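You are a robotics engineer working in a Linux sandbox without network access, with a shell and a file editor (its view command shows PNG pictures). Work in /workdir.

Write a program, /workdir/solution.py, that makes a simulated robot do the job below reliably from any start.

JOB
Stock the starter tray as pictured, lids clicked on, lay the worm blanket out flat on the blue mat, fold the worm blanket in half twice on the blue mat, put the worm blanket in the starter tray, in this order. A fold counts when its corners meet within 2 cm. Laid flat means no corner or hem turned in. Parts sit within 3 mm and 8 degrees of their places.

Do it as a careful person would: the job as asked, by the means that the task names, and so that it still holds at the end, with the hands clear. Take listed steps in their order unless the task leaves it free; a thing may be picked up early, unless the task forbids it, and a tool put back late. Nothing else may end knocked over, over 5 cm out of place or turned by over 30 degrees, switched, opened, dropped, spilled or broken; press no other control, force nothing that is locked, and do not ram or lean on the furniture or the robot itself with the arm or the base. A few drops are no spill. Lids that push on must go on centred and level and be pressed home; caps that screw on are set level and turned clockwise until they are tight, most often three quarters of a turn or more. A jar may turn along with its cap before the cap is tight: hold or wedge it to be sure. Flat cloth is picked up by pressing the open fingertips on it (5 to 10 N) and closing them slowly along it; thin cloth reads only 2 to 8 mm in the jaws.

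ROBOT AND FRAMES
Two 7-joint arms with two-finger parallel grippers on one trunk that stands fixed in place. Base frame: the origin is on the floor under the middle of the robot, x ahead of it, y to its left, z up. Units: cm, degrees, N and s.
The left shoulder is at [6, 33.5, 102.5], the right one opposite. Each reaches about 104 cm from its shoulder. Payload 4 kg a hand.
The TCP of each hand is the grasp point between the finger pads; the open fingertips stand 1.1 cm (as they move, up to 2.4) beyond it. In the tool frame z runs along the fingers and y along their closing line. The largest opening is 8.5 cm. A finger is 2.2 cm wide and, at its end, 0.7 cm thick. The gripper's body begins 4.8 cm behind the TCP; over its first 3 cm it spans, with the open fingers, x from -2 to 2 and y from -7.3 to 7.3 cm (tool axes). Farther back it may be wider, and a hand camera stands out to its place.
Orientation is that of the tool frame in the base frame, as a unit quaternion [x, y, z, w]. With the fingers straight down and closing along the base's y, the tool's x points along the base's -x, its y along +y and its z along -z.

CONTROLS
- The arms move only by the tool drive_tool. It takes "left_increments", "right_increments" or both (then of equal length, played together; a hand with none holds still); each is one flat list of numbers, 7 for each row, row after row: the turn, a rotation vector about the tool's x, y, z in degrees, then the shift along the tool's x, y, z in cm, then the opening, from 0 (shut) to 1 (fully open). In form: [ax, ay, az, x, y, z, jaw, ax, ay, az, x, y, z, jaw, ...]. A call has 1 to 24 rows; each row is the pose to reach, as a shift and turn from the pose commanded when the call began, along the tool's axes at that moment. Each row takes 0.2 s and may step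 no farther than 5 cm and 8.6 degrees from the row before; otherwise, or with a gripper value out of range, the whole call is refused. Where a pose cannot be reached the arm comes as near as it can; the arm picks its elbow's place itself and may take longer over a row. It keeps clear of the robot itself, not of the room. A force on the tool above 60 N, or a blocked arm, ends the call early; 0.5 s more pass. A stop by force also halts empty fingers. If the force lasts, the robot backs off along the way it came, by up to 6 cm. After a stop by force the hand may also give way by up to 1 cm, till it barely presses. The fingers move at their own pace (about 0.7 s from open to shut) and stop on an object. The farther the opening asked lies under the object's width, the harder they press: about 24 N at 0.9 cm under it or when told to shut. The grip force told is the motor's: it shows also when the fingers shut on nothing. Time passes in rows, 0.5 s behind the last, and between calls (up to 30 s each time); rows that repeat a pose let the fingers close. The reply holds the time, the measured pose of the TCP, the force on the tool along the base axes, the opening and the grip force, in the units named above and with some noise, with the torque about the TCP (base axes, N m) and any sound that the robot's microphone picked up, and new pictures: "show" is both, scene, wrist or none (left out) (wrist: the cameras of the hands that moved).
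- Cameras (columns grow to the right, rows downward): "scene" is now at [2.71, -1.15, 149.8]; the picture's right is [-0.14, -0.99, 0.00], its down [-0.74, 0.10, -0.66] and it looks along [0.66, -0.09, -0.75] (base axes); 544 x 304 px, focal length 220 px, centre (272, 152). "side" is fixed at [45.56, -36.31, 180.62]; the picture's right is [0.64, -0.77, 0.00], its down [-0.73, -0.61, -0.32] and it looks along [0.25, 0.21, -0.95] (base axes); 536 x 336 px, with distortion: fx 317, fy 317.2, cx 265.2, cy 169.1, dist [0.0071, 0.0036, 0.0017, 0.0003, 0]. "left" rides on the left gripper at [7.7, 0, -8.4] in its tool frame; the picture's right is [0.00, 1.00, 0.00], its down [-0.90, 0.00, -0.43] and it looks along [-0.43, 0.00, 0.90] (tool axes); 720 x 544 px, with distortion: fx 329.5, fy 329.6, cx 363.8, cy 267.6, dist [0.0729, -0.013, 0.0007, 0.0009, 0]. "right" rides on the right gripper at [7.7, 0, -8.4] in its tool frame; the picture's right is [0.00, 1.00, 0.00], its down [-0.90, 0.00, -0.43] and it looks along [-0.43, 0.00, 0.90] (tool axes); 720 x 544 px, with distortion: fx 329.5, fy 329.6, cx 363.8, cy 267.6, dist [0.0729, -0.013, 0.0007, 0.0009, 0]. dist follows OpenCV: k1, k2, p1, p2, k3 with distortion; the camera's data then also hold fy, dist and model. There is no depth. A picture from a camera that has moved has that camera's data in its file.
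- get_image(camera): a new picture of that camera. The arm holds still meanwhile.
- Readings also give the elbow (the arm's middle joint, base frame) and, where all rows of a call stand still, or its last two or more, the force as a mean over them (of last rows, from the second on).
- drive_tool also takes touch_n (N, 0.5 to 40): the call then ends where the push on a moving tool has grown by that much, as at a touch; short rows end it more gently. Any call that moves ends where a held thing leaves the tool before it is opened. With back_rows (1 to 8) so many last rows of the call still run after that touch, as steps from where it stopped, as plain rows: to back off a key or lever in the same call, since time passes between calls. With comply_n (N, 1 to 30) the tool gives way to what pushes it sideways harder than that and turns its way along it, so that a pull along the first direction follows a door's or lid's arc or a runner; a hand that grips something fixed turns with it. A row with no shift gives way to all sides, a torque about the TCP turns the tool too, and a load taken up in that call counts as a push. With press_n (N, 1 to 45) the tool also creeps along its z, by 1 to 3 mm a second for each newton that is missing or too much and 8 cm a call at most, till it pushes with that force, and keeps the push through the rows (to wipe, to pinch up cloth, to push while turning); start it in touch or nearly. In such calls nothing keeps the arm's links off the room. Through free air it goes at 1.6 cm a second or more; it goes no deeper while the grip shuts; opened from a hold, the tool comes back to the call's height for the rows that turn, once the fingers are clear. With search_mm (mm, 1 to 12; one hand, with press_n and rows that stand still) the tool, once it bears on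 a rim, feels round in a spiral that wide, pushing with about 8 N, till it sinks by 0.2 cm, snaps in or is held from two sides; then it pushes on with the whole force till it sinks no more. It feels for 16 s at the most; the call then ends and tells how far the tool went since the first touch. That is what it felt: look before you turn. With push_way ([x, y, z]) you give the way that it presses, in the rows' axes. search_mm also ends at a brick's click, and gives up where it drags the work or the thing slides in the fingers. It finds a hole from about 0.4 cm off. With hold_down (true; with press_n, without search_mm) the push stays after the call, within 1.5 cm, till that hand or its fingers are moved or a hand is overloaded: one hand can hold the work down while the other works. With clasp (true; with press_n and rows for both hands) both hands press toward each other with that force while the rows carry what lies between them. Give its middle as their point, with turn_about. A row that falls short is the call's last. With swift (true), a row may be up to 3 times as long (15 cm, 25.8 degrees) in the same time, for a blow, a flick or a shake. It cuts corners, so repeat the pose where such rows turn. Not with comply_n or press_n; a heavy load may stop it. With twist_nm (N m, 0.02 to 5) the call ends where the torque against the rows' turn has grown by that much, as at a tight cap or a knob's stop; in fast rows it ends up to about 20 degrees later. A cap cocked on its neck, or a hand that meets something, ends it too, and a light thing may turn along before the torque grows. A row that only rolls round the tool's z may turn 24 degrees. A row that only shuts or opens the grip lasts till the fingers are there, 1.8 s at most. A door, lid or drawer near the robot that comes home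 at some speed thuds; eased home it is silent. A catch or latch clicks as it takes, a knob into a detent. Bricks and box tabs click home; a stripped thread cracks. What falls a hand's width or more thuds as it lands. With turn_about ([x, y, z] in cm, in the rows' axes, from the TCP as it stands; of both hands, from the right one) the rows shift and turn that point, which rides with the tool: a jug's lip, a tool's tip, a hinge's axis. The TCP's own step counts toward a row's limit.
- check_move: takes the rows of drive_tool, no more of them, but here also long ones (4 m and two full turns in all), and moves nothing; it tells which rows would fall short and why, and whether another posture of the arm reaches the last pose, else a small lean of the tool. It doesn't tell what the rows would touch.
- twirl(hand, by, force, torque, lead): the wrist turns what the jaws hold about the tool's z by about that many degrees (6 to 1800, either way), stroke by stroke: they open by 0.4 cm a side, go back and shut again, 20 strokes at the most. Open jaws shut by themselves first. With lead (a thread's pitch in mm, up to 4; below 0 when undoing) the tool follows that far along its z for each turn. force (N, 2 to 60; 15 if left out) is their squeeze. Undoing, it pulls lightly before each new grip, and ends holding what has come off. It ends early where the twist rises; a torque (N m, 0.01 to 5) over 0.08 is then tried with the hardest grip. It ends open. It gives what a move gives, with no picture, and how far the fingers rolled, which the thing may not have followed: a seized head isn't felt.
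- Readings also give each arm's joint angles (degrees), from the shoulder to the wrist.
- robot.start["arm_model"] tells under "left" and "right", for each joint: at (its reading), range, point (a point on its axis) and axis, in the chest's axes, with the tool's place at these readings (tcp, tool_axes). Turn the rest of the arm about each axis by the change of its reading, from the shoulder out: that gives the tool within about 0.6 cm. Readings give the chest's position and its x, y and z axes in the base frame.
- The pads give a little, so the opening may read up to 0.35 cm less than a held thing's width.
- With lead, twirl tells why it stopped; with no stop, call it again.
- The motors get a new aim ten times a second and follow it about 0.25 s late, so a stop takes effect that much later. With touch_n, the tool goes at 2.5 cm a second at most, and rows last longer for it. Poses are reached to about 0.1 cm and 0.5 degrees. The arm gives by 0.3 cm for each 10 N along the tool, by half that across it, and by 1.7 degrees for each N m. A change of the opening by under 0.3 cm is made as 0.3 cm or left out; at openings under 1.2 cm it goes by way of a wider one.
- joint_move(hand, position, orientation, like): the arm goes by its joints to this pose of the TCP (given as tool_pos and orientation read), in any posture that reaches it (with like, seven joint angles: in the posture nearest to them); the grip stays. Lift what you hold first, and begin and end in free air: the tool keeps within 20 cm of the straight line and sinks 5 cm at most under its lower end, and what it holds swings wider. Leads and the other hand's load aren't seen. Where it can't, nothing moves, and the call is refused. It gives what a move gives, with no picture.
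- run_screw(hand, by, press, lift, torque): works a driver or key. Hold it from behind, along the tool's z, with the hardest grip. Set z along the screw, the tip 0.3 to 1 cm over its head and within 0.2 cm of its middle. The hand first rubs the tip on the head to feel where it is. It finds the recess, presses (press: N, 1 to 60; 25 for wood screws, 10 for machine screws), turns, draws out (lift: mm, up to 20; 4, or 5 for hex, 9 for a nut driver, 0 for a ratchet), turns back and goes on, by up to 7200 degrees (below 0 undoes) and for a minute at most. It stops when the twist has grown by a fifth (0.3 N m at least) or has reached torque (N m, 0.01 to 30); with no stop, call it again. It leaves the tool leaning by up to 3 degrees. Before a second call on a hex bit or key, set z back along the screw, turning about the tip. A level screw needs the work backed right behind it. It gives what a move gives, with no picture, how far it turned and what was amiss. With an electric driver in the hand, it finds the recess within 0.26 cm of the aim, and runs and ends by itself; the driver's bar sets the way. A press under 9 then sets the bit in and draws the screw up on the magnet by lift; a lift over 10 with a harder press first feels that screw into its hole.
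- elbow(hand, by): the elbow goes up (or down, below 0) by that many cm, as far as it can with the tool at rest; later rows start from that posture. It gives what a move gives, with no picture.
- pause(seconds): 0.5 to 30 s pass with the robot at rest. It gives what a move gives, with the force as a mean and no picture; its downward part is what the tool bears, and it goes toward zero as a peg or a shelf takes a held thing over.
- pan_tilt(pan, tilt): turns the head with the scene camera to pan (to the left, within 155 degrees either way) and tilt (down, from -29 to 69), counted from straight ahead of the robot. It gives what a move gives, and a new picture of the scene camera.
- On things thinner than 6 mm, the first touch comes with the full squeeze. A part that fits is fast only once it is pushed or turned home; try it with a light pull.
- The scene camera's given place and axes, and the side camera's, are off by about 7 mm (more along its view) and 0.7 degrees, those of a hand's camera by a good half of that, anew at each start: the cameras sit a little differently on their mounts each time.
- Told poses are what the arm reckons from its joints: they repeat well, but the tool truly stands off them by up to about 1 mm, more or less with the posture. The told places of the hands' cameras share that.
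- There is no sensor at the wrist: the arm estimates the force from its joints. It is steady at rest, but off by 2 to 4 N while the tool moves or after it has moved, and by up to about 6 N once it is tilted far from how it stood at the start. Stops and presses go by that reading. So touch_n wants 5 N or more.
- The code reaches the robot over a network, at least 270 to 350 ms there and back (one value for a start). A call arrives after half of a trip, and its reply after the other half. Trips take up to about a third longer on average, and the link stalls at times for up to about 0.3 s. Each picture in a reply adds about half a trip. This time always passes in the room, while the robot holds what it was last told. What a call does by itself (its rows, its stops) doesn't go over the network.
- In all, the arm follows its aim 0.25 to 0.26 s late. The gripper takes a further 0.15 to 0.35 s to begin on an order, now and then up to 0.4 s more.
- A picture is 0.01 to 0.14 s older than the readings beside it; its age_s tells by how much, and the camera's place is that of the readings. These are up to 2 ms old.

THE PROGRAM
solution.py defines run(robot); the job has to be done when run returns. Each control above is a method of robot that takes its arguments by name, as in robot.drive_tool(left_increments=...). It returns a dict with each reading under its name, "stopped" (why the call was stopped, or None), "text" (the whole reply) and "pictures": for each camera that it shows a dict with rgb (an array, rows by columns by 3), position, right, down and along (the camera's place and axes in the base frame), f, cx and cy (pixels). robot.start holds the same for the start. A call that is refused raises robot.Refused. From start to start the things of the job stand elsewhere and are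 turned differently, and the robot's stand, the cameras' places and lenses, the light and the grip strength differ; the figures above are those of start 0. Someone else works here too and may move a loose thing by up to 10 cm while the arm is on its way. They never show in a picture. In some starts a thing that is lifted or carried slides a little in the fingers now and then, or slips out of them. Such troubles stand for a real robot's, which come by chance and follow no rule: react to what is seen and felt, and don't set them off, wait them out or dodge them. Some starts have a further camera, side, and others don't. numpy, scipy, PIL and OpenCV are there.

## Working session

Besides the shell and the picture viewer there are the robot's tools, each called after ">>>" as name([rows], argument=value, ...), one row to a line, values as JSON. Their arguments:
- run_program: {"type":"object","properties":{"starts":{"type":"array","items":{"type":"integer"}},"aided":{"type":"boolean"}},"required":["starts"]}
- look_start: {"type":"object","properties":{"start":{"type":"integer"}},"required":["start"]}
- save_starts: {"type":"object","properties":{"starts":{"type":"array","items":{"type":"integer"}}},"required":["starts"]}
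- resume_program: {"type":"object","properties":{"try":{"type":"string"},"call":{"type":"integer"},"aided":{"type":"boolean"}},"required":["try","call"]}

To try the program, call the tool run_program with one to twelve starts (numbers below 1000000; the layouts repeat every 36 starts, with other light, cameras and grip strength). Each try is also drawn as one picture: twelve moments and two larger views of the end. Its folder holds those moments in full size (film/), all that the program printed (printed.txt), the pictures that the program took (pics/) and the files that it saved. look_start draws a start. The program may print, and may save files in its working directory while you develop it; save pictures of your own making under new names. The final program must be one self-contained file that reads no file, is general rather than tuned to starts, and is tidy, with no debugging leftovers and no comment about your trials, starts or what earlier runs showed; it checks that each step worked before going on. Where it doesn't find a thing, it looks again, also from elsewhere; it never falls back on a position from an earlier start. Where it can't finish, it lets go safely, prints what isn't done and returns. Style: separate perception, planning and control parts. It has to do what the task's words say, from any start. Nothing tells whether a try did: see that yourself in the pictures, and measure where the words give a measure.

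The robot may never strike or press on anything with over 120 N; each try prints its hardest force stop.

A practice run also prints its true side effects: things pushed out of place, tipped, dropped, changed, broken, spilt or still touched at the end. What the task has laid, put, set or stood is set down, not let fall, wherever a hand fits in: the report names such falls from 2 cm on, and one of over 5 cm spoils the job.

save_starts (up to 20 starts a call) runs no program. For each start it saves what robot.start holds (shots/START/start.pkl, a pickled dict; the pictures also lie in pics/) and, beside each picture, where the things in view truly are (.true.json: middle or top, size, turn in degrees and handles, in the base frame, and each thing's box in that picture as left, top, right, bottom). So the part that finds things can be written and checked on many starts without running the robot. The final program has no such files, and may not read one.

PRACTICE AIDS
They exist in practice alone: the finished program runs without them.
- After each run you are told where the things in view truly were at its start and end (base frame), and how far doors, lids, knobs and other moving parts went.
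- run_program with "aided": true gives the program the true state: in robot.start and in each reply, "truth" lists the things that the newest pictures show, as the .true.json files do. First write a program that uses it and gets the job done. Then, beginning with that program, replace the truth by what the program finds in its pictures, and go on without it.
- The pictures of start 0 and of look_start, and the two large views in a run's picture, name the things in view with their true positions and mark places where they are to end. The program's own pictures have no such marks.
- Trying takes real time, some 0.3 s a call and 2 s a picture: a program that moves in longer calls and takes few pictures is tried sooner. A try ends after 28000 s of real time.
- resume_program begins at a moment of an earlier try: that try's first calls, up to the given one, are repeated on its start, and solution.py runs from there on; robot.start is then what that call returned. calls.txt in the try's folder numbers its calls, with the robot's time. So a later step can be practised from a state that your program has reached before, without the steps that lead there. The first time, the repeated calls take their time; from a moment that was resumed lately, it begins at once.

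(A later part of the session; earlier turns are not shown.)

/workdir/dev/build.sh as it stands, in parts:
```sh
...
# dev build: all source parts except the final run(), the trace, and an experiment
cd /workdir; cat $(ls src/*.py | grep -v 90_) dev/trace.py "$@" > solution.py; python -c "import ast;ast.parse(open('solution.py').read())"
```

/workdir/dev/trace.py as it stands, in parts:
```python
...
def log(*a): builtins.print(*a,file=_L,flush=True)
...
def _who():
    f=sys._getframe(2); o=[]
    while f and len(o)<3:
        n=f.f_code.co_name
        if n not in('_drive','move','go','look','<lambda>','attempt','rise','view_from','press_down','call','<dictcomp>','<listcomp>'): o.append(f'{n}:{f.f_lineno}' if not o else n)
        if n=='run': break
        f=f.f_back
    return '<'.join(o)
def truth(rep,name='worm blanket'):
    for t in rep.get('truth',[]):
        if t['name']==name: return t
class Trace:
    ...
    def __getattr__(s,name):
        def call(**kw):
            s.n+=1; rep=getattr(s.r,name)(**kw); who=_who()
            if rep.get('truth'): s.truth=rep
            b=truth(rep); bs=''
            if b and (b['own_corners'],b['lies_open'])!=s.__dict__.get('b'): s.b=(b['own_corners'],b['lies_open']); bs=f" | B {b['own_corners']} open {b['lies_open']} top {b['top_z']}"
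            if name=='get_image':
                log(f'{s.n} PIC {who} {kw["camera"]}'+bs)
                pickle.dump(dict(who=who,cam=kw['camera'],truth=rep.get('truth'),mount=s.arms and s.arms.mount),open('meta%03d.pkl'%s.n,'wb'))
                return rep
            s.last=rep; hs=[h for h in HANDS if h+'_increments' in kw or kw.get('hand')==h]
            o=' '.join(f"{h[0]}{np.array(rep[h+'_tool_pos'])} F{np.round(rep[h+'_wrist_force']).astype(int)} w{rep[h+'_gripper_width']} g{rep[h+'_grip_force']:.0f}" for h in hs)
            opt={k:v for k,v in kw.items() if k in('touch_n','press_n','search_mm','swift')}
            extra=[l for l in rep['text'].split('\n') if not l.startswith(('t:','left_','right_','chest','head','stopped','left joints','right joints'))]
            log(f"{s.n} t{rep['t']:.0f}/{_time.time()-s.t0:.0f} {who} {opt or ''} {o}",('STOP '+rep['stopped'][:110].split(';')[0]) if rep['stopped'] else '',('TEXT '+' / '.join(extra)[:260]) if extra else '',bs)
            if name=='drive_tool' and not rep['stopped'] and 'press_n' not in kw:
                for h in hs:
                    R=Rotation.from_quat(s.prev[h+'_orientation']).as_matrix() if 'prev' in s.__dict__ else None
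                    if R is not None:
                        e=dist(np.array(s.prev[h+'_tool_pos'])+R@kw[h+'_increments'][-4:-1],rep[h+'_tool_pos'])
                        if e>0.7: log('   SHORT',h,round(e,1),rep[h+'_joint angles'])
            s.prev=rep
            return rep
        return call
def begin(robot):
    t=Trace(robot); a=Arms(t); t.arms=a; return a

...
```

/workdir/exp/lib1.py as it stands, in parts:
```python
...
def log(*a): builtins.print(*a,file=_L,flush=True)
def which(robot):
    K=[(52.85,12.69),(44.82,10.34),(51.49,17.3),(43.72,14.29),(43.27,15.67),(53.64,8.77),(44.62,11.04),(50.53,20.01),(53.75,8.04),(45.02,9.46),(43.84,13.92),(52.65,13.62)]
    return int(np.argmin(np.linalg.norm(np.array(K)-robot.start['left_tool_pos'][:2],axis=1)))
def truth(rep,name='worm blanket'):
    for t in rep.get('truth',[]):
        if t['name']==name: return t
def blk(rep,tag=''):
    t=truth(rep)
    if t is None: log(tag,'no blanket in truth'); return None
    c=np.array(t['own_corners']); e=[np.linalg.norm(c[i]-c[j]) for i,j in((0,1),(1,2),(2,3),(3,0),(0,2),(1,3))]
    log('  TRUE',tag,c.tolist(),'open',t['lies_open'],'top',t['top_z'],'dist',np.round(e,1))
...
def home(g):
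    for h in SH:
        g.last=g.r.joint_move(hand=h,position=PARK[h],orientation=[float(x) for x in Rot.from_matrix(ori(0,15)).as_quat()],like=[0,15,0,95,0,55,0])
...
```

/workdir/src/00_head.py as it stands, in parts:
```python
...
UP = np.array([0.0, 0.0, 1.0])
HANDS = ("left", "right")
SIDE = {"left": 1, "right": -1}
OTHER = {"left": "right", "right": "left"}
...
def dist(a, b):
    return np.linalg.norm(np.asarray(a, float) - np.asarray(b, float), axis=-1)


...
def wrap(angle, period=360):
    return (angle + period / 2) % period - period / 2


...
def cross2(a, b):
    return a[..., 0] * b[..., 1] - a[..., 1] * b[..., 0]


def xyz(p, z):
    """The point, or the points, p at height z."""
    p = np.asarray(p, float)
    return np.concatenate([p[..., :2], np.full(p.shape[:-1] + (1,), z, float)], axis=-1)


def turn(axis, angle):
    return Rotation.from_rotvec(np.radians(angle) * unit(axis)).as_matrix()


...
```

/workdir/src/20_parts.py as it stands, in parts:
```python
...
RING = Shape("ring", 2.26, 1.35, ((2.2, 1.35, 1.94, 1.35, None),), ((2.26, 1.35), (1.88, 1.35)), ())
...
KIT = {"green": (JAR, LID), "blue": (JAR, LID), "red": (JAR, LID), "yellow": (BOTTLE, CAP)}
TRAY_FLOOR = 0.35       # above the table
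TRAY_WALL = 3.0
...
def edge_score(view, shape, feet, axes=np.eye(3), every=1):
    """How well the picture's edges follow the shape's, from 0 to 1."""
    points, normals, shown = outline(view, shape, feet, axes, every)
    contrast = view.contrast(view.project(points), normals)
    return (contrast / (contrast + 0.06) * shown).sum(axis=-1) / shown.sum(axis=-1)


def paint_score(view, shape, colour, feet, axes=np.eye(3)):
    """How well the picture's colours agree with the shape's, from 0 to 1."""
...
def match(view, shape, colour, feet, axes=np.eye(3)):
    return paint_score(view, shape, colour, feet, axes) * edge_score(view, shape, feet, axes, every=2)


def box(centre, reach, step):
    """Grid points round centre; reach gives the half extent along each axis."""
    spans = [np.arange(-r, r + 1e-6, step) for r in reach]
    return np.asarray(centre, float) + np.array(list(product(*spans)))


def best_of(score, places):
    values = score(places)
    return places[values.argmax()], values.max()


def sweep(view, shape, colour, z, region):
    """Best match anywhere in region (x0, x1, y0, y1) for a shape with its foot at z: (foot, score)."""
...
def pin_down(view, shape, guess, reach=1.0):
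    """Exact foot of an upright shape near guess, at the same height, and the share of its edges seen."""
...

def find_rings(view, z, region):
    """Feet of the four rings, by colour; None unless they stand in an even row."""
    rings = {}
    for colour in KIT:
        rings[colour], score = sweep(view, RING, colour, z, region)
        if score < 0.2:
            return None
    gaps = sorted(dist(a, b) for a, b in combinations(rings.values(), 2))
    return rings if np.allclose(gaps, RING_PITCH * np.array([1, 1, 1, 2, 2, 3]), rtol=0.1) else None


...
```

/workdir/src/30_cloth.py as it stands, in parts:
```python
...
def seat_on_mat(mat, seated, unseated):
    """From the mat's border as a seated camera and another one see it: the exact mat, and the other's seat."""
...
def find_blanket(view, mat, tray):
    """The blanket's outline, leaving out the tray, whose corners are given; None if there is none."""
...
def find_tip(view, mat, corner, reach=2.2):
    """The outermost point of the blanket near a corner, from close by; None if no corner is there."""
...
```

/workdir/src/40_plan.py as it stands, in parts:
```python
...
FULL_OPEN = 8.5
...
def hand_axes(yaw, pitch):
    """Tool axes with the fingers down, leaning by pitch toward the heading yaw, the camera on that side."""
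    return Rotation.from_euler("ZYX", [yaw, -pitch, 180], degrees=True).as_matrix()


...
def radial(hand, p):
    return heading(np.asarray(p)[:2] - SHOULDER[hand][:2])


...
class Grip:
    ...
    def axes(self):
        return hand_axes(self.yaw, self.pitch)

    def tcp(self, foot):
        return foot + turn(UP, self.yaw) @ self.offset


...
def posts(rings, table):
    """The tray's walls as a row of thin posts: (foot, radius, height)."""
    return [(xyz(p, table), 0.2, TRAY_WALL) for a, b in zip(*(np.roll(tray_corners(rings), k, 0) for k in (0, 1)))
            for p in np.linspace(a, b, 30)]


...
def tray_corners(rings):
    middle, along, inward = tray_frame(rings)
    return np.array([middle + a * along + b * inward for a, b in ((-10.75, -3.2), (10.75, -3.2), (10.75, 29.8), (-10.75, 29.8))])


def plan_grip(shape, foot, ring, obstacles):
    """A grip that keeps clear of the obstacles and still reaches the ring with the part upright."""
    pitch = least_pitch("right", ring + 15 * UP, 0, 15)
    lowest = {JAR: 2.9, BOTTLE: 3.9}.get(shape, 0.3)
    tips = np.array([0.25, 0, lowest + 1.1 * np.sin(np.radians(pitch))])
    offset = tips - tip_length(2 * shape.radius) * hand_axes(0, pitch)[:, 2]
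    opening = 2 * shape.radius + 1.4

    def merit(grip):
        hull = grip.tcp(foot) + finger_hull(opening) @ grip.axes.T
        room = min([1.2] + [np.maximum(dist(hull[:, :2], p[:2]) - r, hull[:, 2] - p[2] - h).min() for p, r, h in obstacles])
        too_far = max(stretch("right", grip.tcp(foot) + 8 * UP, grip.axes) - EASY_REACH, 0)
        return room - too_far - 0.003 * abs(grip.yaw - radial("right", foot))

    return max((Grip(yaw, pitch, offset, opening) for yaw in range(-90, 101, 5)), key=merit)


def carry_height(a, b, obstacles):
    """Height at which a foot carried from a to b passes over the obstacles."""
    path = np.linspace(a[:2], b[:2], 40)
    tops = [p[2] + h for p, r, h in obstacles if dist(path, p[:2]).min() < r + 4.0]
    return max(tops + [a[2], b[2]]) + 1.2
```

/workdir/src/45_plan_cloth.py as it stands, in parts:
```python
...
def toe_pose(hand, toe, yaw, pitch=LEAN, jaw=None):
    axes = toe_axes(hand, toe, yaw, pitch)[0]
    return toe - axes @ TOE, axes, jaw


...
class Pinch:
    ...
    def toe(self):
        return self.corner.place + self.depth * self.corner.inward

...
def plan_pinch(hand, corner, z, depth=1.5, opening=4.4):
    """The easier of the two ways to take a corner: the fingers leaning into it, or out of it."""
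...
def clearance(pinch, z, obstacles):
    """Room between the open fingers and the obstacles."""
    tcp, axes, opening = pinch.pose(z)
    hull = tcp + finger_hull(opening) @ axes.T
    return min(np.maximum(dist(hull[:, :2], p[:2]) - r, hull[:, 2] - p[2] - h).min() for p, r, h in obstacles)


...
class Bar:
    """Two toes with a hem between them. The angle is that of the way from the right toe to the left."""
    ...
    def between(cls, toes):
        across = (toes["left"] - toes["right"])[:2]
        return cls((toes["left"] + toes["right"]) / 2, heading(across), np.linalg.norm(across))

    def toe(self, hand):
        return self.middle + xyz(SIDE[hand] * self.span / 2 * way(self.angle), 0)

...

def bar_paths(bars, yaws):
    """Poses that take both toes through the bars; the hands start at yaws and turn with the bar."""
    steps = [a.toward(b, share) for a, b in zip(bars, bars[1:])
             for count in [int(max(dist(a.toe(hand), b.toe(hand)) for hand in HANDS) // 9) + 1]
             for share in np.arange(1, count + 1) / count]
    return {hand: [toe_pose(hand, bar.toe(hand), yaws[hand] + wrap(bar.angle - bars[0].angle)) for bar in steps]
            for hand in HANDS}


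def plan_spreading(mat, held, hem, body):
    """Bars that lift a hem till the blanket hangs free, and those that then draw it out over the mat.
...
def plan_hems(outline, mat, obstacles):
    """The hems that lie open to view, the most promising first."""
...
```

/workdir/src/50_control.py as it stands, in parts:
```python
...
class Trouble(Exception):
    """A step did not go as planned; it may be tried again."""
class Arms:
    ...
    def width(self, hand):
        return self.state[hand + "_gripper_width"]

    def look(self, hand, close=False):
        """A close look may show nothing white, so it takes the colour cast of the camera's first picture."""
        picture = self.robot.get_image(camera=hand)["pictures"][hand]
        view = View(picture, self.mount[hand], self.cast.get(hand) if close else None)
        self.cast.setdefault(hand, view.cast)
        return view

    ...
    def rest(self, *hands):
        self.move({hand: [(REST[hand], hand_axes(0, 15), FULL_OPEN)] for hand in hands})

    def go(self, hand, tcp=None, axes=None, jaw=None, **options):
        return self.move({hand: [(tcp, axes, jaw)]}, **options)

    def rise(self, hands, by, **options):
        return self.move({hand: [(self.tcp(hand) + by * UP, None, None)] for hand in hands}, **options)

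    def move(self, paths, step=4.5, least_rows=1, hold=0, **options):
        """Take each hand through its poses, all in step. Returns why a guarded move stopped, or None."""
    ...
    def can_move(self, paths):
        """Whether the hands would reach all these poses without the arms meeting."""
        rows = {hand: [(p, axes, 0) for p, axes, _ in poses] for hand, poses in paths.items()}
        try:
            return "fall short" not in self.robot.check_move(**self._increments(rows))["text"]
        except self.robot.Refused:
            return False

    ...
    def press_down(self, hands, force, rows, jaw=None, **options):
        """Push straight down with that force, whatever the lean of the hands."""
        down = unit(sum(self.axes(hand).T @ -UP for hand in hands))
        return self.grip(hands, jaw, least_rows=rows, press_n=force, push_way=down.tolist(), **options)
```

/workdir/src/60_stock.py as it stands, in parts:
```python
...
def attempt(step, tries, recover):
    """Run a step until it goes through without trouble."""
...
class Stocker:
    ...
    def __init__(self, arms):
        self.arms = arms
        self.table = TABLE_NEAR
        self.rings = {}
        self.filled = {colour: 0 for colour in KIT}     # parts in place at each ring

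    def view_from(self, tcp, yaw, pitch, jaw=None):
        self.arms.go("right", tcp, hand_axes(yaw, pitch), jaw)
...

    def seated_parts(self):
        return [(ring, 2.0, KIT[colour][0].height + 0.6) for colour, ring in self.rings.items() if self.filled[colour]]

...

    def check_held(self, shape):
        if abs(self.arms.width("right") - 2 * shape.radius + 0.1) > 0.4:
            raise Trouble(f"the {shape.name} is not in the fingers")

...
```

```bash
cd /workdir && python - <<'EOF'
def sub(f,a,b,n=1):
    s=open(f).read(); assert a in s,(f,a); open(f,'w').write(s.replace(a,b) if n==0 else s.replace(a,b,n))
sub('src/45_plan_cloth.py','''def bar_paths(bars, yaws):
    """Poses that take both toes through the bars; the hands start at yaws and turn with the bar."""''','''def bar_paths(bars, yaws):
    """Poses that take both toes through the bars; the hands' yaws count from the bar's angle."""''')
sub('src/45_plan_cloth.py','yaws[hand] + wrap(bar.angle - bars[0].angle))','bar.angle + yaws[hand])')
sub('src/20_parts.py','''def find_rings(''','''def sag(view, shape, foot):
    """The foot of a held part, which may have slid down between the fingers."""
    feet = foot + np.arange(-1.3, 0.25, 0.05)[:, None] * UP
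    return best_of(lambda p: edge_score(view, shape, p) - 0.02 * dist(p, foot), feet)[0]


def refit(old, seen):
    """All of old, moved as a whole onto the three or more of them that were seen again; None if they disagree."""
    for names in [tuple(seen)] * (len(seen) > 3) + list(combinations(seen, 3)):
        a, b = (np.array([places[name] for name in names]) for places in (old, seen))
        da, db = a - a.mean(axis=0), b - b.mean(axis=0)
        spin = turn(UP, np.degrees(np.arctan2(cross2(da, db).sum(), (da * db).sum())))
        if dist(da @ spin.T, db).max() < 0.4:
            return {name: b.mean(axis=0) + spin @ (place - a.mean(axis=0)) for name, place in old.items()}
    return None


def find_rings(''')
sub('src/20_parts.py','''TRAY_FLOOR = 0.35 ''','''LID_DEPTH = 0.9         # by which a lid that is home overlaps its container
TRAY_FLOOR = 0.35 ''')
sub('src/40_plan.py','''def plan_grip(''','''def seat_height(colour, level):
    """Height of a seated part's foot over its ring's; level 0 is the container, level 1 its lid."""
    return level * (KIT[colour][0].height - LID_DEPTH)


def plan_grip(''')
s=open('src/60_stock.py').read()
head=s[:s.index('    def seated_parts(self):')]
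body=s[s.index('    def seated_parts(self):'):s.index('    def check_held(self, shape):')]
new_head=head+'''    def follow_tray(self):
        """Find the tray again, by its rings and by what stands in them."""
        for spot in self.TRAY_VIEWS:
            view, seen = self.view_from(*spot, FULL_OPEN), {}
            for colour, ring in self.rings.items():
                level = self.filled[colour] - 1
                shape, up = (KIT[colour][level], seat_height(colour, level)) if level >= 0 else (RING, 0)
                foot, score = sweep(view, shape, colour, ring[2] + up, np.repeat(ring[:2], 2) + [-11, 11, -11, 11])
                if score > 0.15:
                    seen[colour] = foot - up * UP
            rings = refit(self.rings, seen)
            if rings:
                self.rings = rings
                return
        raise Trouble("the tray was not found again")

'''
tail='''    def holds(self, shape):
        return abs(self.arms.width("right") - 2 * shape.radius + 0.1) < 0.4

    def check_held(self, shape):
        if not self.holds(shape):
            raise Trouble(f"the {shape.name} is not in the fingers")

    def sight_seat(self, view, colour, level):
        """Foot of the empty ring, or of the container in it; the tray may have shifted."""
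        shape = (RING, KIT[colour][0])[level]
        guess = self.rings[colour]
        if not level:
            guess, score = best_of(lambda p: match(view, RING, colour, p), box(guess, (2, 2, 0), 0.15))
        foot, seen = pin_down(view, shape, guess, (0.2, 1.0)[level])
        if seen < 0.45 or (not level and score < 0.3):
            return None
        self.rings = {c: ring + foot - self.rings[colour] for c, ring in self.rings.items()}
        return foot

    def bring(self, colour, level):
        """Bring one part to its place and leave it there; failing that, set it back."""
        arms, shape = self.arms, KIT[colour][level]
        grip, foot, obstacles = self.take(colour, level)
        in_hand = arms.axes("right").T @ (foot - arms.tcp("right"))
        upright = turn(UP, -grip.yaw) @ arms.axes("right")
        seat_up, rim_up = seat_height(colour, level), (RING.height, LID_DEPTH)[level]
        seat = self.rings[colour] + seat_up * UP
        high = carry_height(foot, seat + [-4, 0, 0], obstacles + [(seat, 2.0, rim_up + 1)])
        try:
            for _ in range(4):
                arms.rise(["right"], high - (arms.tcp("right") + arms.axes("right") @ in_hand)[2], step=2.5)
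                arms.go("right", xyz(self.rings[colour] + [-4, 0, 0], high) - upright @ in_hand, upright, step=2.5)
                self.check_held(shape)
                view = arms.look("right")
                base = self.sight_seat(view, colour, level)
                held = sag(view, shape, arms.tcp("right") + arms.axes("right") @ in_hand)
                in_hand = arms.axes("right").T @ (held - arms.tcp("right"))
                if base is not None and self.seat_part(base + seat_up * UP - upright @ in_hand, rim_up, level):
                    return self.let_go(shape)
            raise Trouble(f"the {colour} {shape.name} would not go home")
        except Trouble:
            if self.holds(shape):
                self.set_back(grip, foot, high, in_hand)
            raise

    def seat_part(self, home, rim_up, level):
        """Lower the held part till the TCP is at home; a lid is also pressed on. Tells whether it got there."""
        arms, snaps = self.arms, self.arms.snaps

        def short():
            return arms.tcp("right")[2] - home[2]

        arms.move({"right": [(xyz(home, arms.tcp("right")[2]), None, None), (home + (rim_up + 0.7) * UP, None, None)]},
                  step=2.5, hold=1)
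        arms.go("right", home - 0.7 * UP, step=0.4, touch_n=7)
        if short() > 0.45:
            arms.press_down(["right"], 8, 4)
        if short() > 0.55:
            arms.press_down(["right"], 10, 3, search_mm=4)
        if level and short() < 0.7:
            arms.press_down(["right"], 24, 6)
            arms.press_down(["right"], 2, 6)
        return short() < 0.55 or arms.snaps > snaps

    def let_go(self, shape):
        self.arms.go("right", jaw=2 * shape.radius + 1.0, hold=2)
        self.arms.rise(["right"], 7, step=2)

    def set_back(self, grip, foot, high, in_hand):
        """Put the held part down where it came from."""
        arms = self.arms
        down = foot - grip.axes @ in_hand
        over = down + (high - foot[2]) * UP
        arms.move({"right": [(xyz(arms.tcp("right"), over[2]), None, None), (over, grip.axes, None),
                             (down + 1.5 * UP, None, None)]}, step=2.5)
        arms.go("right", down - 0.3 * UP, step=0.4, touch_n=6)
        arms.go("right", jaw=grip.opening, hold=2)

    def seen_in_place(self, colour, level):
        """Look whether the part stands at its place."""
        shape, place = KIT[colour][level], self.rings[colour] + seat_height(colour, level) * UP
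        over = place + [-4, 0, shape.height + 5.5]
        for yaw in (0, 35):
            view = self.view_from(xyz(over, max(over[2], self.table + 13)), yaw, 25, FULL_OPEN)
            foot, seen = pin_down(view, shape, place)
            if seen > 0.4 and dist(foot, place) < 0.9 and paint_score(view, shape, colour, foot) > 0.25:
                self.rings[colour] = xyz(foot, self.rings[colour][2])
                return True
        return False

    def click_lid(self, colour):
        """Push a lid that lies on its container home with the shut fingertips."""
        arms, snaps = self.arms, self.arms.snaps
        top = self.rings[colour] + (seat_height(colour, 1) + KIT[colour][1].height) * UP
        arms.move({"right": [toe_pose("right", top + up * UP, 0, 10, 0) for up in (7, 1.2)]}, step=2.5, hold=2)
        arms.press_down(["right"], 32, 12)
        arms.press_down(["right"], 4, 6)
        proud = arms.toe("right")[2] - top[2]
        arms.rise(["right"], 6)
        if arms.snaps == snaps and proud > 0.15:
            raise Trouble(f"the {colour} lid did not click on")

    def install(self, colour, level):
        snaps, tried = self.arms.snaps, (colour, level) in self.tried
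        self.tried.add((colour, level))
        if tried:
            self.follow_tray()
        if not (tried and self.seen_in_place(colour, level)):
            self.bring(colour, level)
            if not self.seen_in_place(colour, level):
                raise Trouble(f"the {colour} {KIT[colour][level].name} is not seen in its place")
        if level and self.arms.snaps == snaps:
            self.click_lid(colour)
        self.filled[colour] = level + 1

    def back_off(self):
        """After trouble: open the fingers and lift the hand clear."""
        self.arms.go("right", jaw=max(self.arms.jaw["right"], self.arms.width("right") + 1.0), hold=2)
        self.arms.go("right", xyz(self.arms.tcp("right"), max(self.arms.tcp("right")[2], self.table + 16)), step=3)

    def stock(self):
        attempt(self.find_tray, 2, self.back_off)
        for level in (0, 1):
            for colour in sorted(KIT, key=lambda c: -self.rings[c][0]):
                attempt(lambda: self.install(colour, level), 6, self.back_off)
'''
new_head=new_head.replace("     # parts in place at each ring\n","     # parts in place at each ring\n        self.tried = set()\n")
open('src/60_stock.py','w').write(new_head+body+tail)
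# trace
sub('dev/trace.py',"            if rep.get('truth'): s.truth=rep\n","            if name=='check_move':\n                log(f'{s.n} CHECK {who}',rep['text'][:200].replace('\\n',' / ')); return rep\n            if rep.get('truth'): s.truth=rep\n")
sub('dev/trace.py',"'press_down',","'press_down','grip',")
sub('dev/trace.py',"def begin(robot):",'''def which(robot):
    K=[(52.85,12.69),(44.82,10.34),(51.49,17.3),(43.72,14.29),(43.27,15.67),(53.64,8.77),(44.62,11.04),(50.53,20.01),(53.75,8.04),(45.02,9.46),(43.84,13.92),(52.65,13.62)]
    return int(np.argmin(np.linalg.norm(np.array(K)-robot.start['left_tool_pos'][:2],axis=1)))
def note(arms,tag):
    b=truth(arms.robot.truth)
    if not b: return log('TRUE',tag,'none')
    c=np.array(b['own_corners']); e=[dist(c[i],c[j]) for i,j in((0,1),(1,2),(2,3),(3,0),(0,2),(1,3))]
    log('TRUE',tag,b['own_corners'],'open',b['lies_open'],'top',b['top_z'],'dist',np.round(e,1).tolist())
    return c
def begin(robot):''')
EOF
cat > src/70_blanket.py <<'EOF'

# ======================================================================== the job: the blanket


class Folder:
    """Lays the blanket out, folds it and packs it, with both hands."""

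    MAT_AREA = (45, 100, -25, 45)
    SURVEYS = {"left": (((63, 11, 109), 0, 15), ((56, 11, 116), 0, 25)),
               "right": (((62, 3, 106), 20, 20), ((56, 0, 114), 20, 28))}

    def __init__(self, arms, stocker):
        self.arms = arms
        self.stocker = stocker
        self.mat = None

    # ---- looking

    def view_from(self, hand, tcp, yaw, pitch):
        self.arms.go(hand, tcp, hand_axes(yaw, pitch), FULL_OPEN)
        return self.arms.look(hand)

    def find_mat(self):
        """Find the mat with the right camera, and by its border the seat of the left one."""
        views = {}
        for hand in reversed(HANDS):
            self.arms.rest(OTHER[hand])
            views[hand] = [self.view_from(hand, *spot) for spot in self.SURVEYS[hand]]
        for view in views["right"] + views["left"]:
            mat = find_mat(view, self.stocker.table + MAT_THICK, self.MAT_AREA)
            seated = mat and seat_on_mat(mat, views["right"], views["left"])
            if seated:
                self.mat, self.arms.mount["left"] = seated
                return
        raise Trouble("the blue mat was not found")

    def survey(self, hand="left", spots=None):
        for spot in spots or self.SURVEYS[hand]:
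            outline = find_blanket(self.view_from(hand, *spot), self.mat, tray_corners(self.stocker.rings))
            if outline:
                return outline
        raise Trouble("the blanket was not found")

    def obstacles(self):
        return posts(self.stocker.rings, self.stocker.table) + self.stocker.seated_parts()

    # ---- taking and leaving

    def approach(self, pinches):
        return {hand: [pinch.pose(self.mat.z + up) for up in (14, 5)] for hand, pinch in pinches.items()}

    def take(self, pinches):
        """Pinch each corner, after a close look at it."""
        arms, z = self.arms, self.mat.z
        arms.move(self.approach(pinches))
        for hand, pinch in pinches.items():
            if dist(arms.tcp(hand), pinch.pose(z + 5)[0]) > 2:
                raise Trouble("a corner is out of reach")
            tip = find_tip(arms.look(hand, close=True), self.mat, pinch.corner)
            if tip is None and pinch.corner.flaw < 4:
                raise Trouble("a corner is no longer where it was seen")
            if tip is not None:
                pinch.corner = replace(pinch.corner, place=tip)
        arms.move({hand: [pinch.pose(z + up) for up in (2.5, 0.5)] for hand, pinch in pinches.items()}, step=1.5)
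        arms.press_down(pinches, 6, 3)
        arms.press_down(pinches, 6, 4, jaw=0, hold=1)
        arms.rise(pinches, 0.5, hold=2)
        self.check_held(pinches)

    def check_held(self, hands):
        if any(self.arms.width(hand) < 0.08 for hand in hands):
            raise Trouble("the blanket is not in the fingers")

    def let_go(self, hands):
        self.arms.grip(hands, 4.4, least_rows=3, hold=1)
        self.arms.rise(hands, 9, step=3)

    def held_bar(self):
        """The bar between the toes, and the hands' yaws counted from it."""
        bar = Bar.between({hand: self.arms.toe(hand) for hand in HANDS})
        return bar, {hand: self.arms.yaw(hand) - bar.angle for hand in HANDS}

    def back_off(self):
        """After trouble: lay down what still hangs in the fingers, and take the hands away."""
        arms = self.arms
        holding = [hand for hand in HANDS if arms.jaw[hand] < 1 and arms.width(hand) > 0.08]
        for hand in HANDS:
            if hand not in holding:
                arms.go(hand, xyz(arms.tcp(hand), max(arms.tcp(hand)[2], self.mat.z + 14)), jaw=4.4)
                arms.rest(hand)
        if holding:
            places = {hand: self.mat.at(-6, 12 * SIDE[hand]) for hand in holding}
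            heights = (max([self.mat.z + 8] + [arms.toe(hand)[2] for hand in holding]), self.mat.z + 2)
            arms.move({hand: [toe_pose(hand, xyz(place, z), radial(hand, place)) for z in heights]
                       for hand, place in places.items()}, step=3)
            self.let_go(holding)
            arms.rest(*holding)

    # ---- laying out

    def draw_strip(self, hand):
        """Let the blanket hang from one hand, and draw it out across the mat toward that hand's side."""
        arms, side = self.arms, SIDE[hand]

        def pose(left, up, yaw, pitch):
            return toe_pose(hand, xyz(self.mat.at(-11.5, side * left - 4.5), self.mat.z + up), -side * yaw, pitch)

        arms.move({hand: [(arms.tcp(hand) + 16 * UP, None, None), pose(-19, 44, 50, 40)]}, step=4, hold=1)
        self.check_held([hand])
        arms.move({hand: [pose(-20, 39, 50, 40), pose(17, 6, 85, 25), pose(23, 1.5, 85, 25)]}, step=3)

    def take_diagonal(self, outline):
        """Pass the blanket from hand to hand by its lowest point, till the two hold opposite corners."""
        arms, z = self.arms, self.mat.z
        hand, pinch = plan_first_pinch(outline, z, self.obstacles())
        arms.rest(OTHER[hand])
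        self.take({hand: pinch})
        for count in range(6):
            self.draw_strip(hand)
            free = OTHER[hand]
            strip = self.survey(free, [(xyz(self.mat.at(-13.5, 12 * SIDE[free] - 4.5), z + up), 0, 15) for up in (26, 32)])
            tail = strip.farthest(arms.toe(hand)[:2])
            opposite = dist(tail.place, arms.toe(hand)[:2]) > 40 - 0.6 * count
            if not opposite:
                self.let_go([hand])
                arms.rest(hand)
            self.take({free: plan_pinch(free, replace(tail, flaw=9), z, 1.6, 5.5)})
            if opposite:
                return
            hand = free
        raise Trouble("two opposite corners were not found")

    def open_up(self, outline):
        """From a heap: hang the blanket by its diagonal and lay it down doubled, which shows the other two corners."""
        arms = self.arms
        self.take_diagonal(outline)
        held, yaws = self.held_bar()
        self.swing(*plan_doubling(self.mat, held), yaws)
        self.let_go(["left"])
        corner = plan_next_corner(self.survey(), arms.toe("right")[:2])
        if corner is None:
            return self.let_go(["right"])
        self.take({"left": plan_pinch("left", corner, self.mat.z)})
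        self.spread(SHORT, 1)

    def swing(self, lifting, laying, yaws):
        self.arms.move(bar_paths(lifting, yaws), step=3.2, hold=3)
        self.check_held(HANDS)
        self.arms.move(bar_paths(laying, yaws), step=2.4)

    def spread(self, hem, body):
        held, yaws = self.held_bar()
        self.swing(*plan_spreading(self.mat, held, hem, body), yaws)
        self.let_go(HANDS)

    def improve(self, outline):
        """Spread the blanket from its best hem, or open it up anew if it shows none."""
        for hem in plan_hems(outline, self.mat, self.obstacles())[:4]:
            if self.arms.can_move(self.approach(hem.pinches)):
                self.take(hem.pinches)
                return self.spread(hem.length, hem.body)
        return self.open_up(outline)
EOF
cat >> src/45_plan_cloth.py <<'EOF'


def plan_first_pinch(outline, z, obstacles):
    """The hand and its pinch for a heap: what sticks out far and looks most like a corner."""
    farthest = outline.farthest(outline.centre)
    reach = dist(farthest.place, outline.centre)
    options = [(hand, plan_pinch(hand, replace(corner, flaw=corner.flaw + 4), z, 1.6, 5))
               for corner in outline.corners() + [farthest] for hand in HANDS]

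    def cost(option):
        pinch = option[1]
        return (min(pinch.corner.flaw, 12) + 12 * (1 - dist(pinch.corner.place, outline.centre) / reach)
                + pinch.strain / 12 + 100 * (clearance(pinch, z, obstacles) < 0.2))

    return min(options, key=cost)


def plan_doubling(mat, held):
    """Bars that lift the blanket by its diagonal, and those that lay it down with the diagonal in front."""
    span = min(held.span + 0.3, 41.3)

    def bar(ahead, left, height, slack=0):
        return Bar(xyz(mat.at(ahead, left), mat.z + height), mat.angle + 90, span - slack)

    lifting = [held, bar(-9.5, -4.5, 14, 1), bar(4.5, -1.5, 27)]
    return lifting, [lifting[-1], bar(5.5, -1.5, 22), bar(-10.5, -3.5, 5), bar(-15.5, -3.5, 1.5)]


def plan_next_corner(outline, toe):
    """The corner of the doubled blanket that lies a short hem away from the one held at toe."""
    corners = [corner for corner in outline.corners()
               if SHORT - 8 < dist(corner.place, toe) < SHORT + 2 and corner.place[0] > toe[0] + 10]
    return min(corners, key=lambda corner: corner.flaw + 0.3 * abs(dist(corner.place, toe) - SHORT + 1), default=None)
EOF
```

```text
(no output)
```

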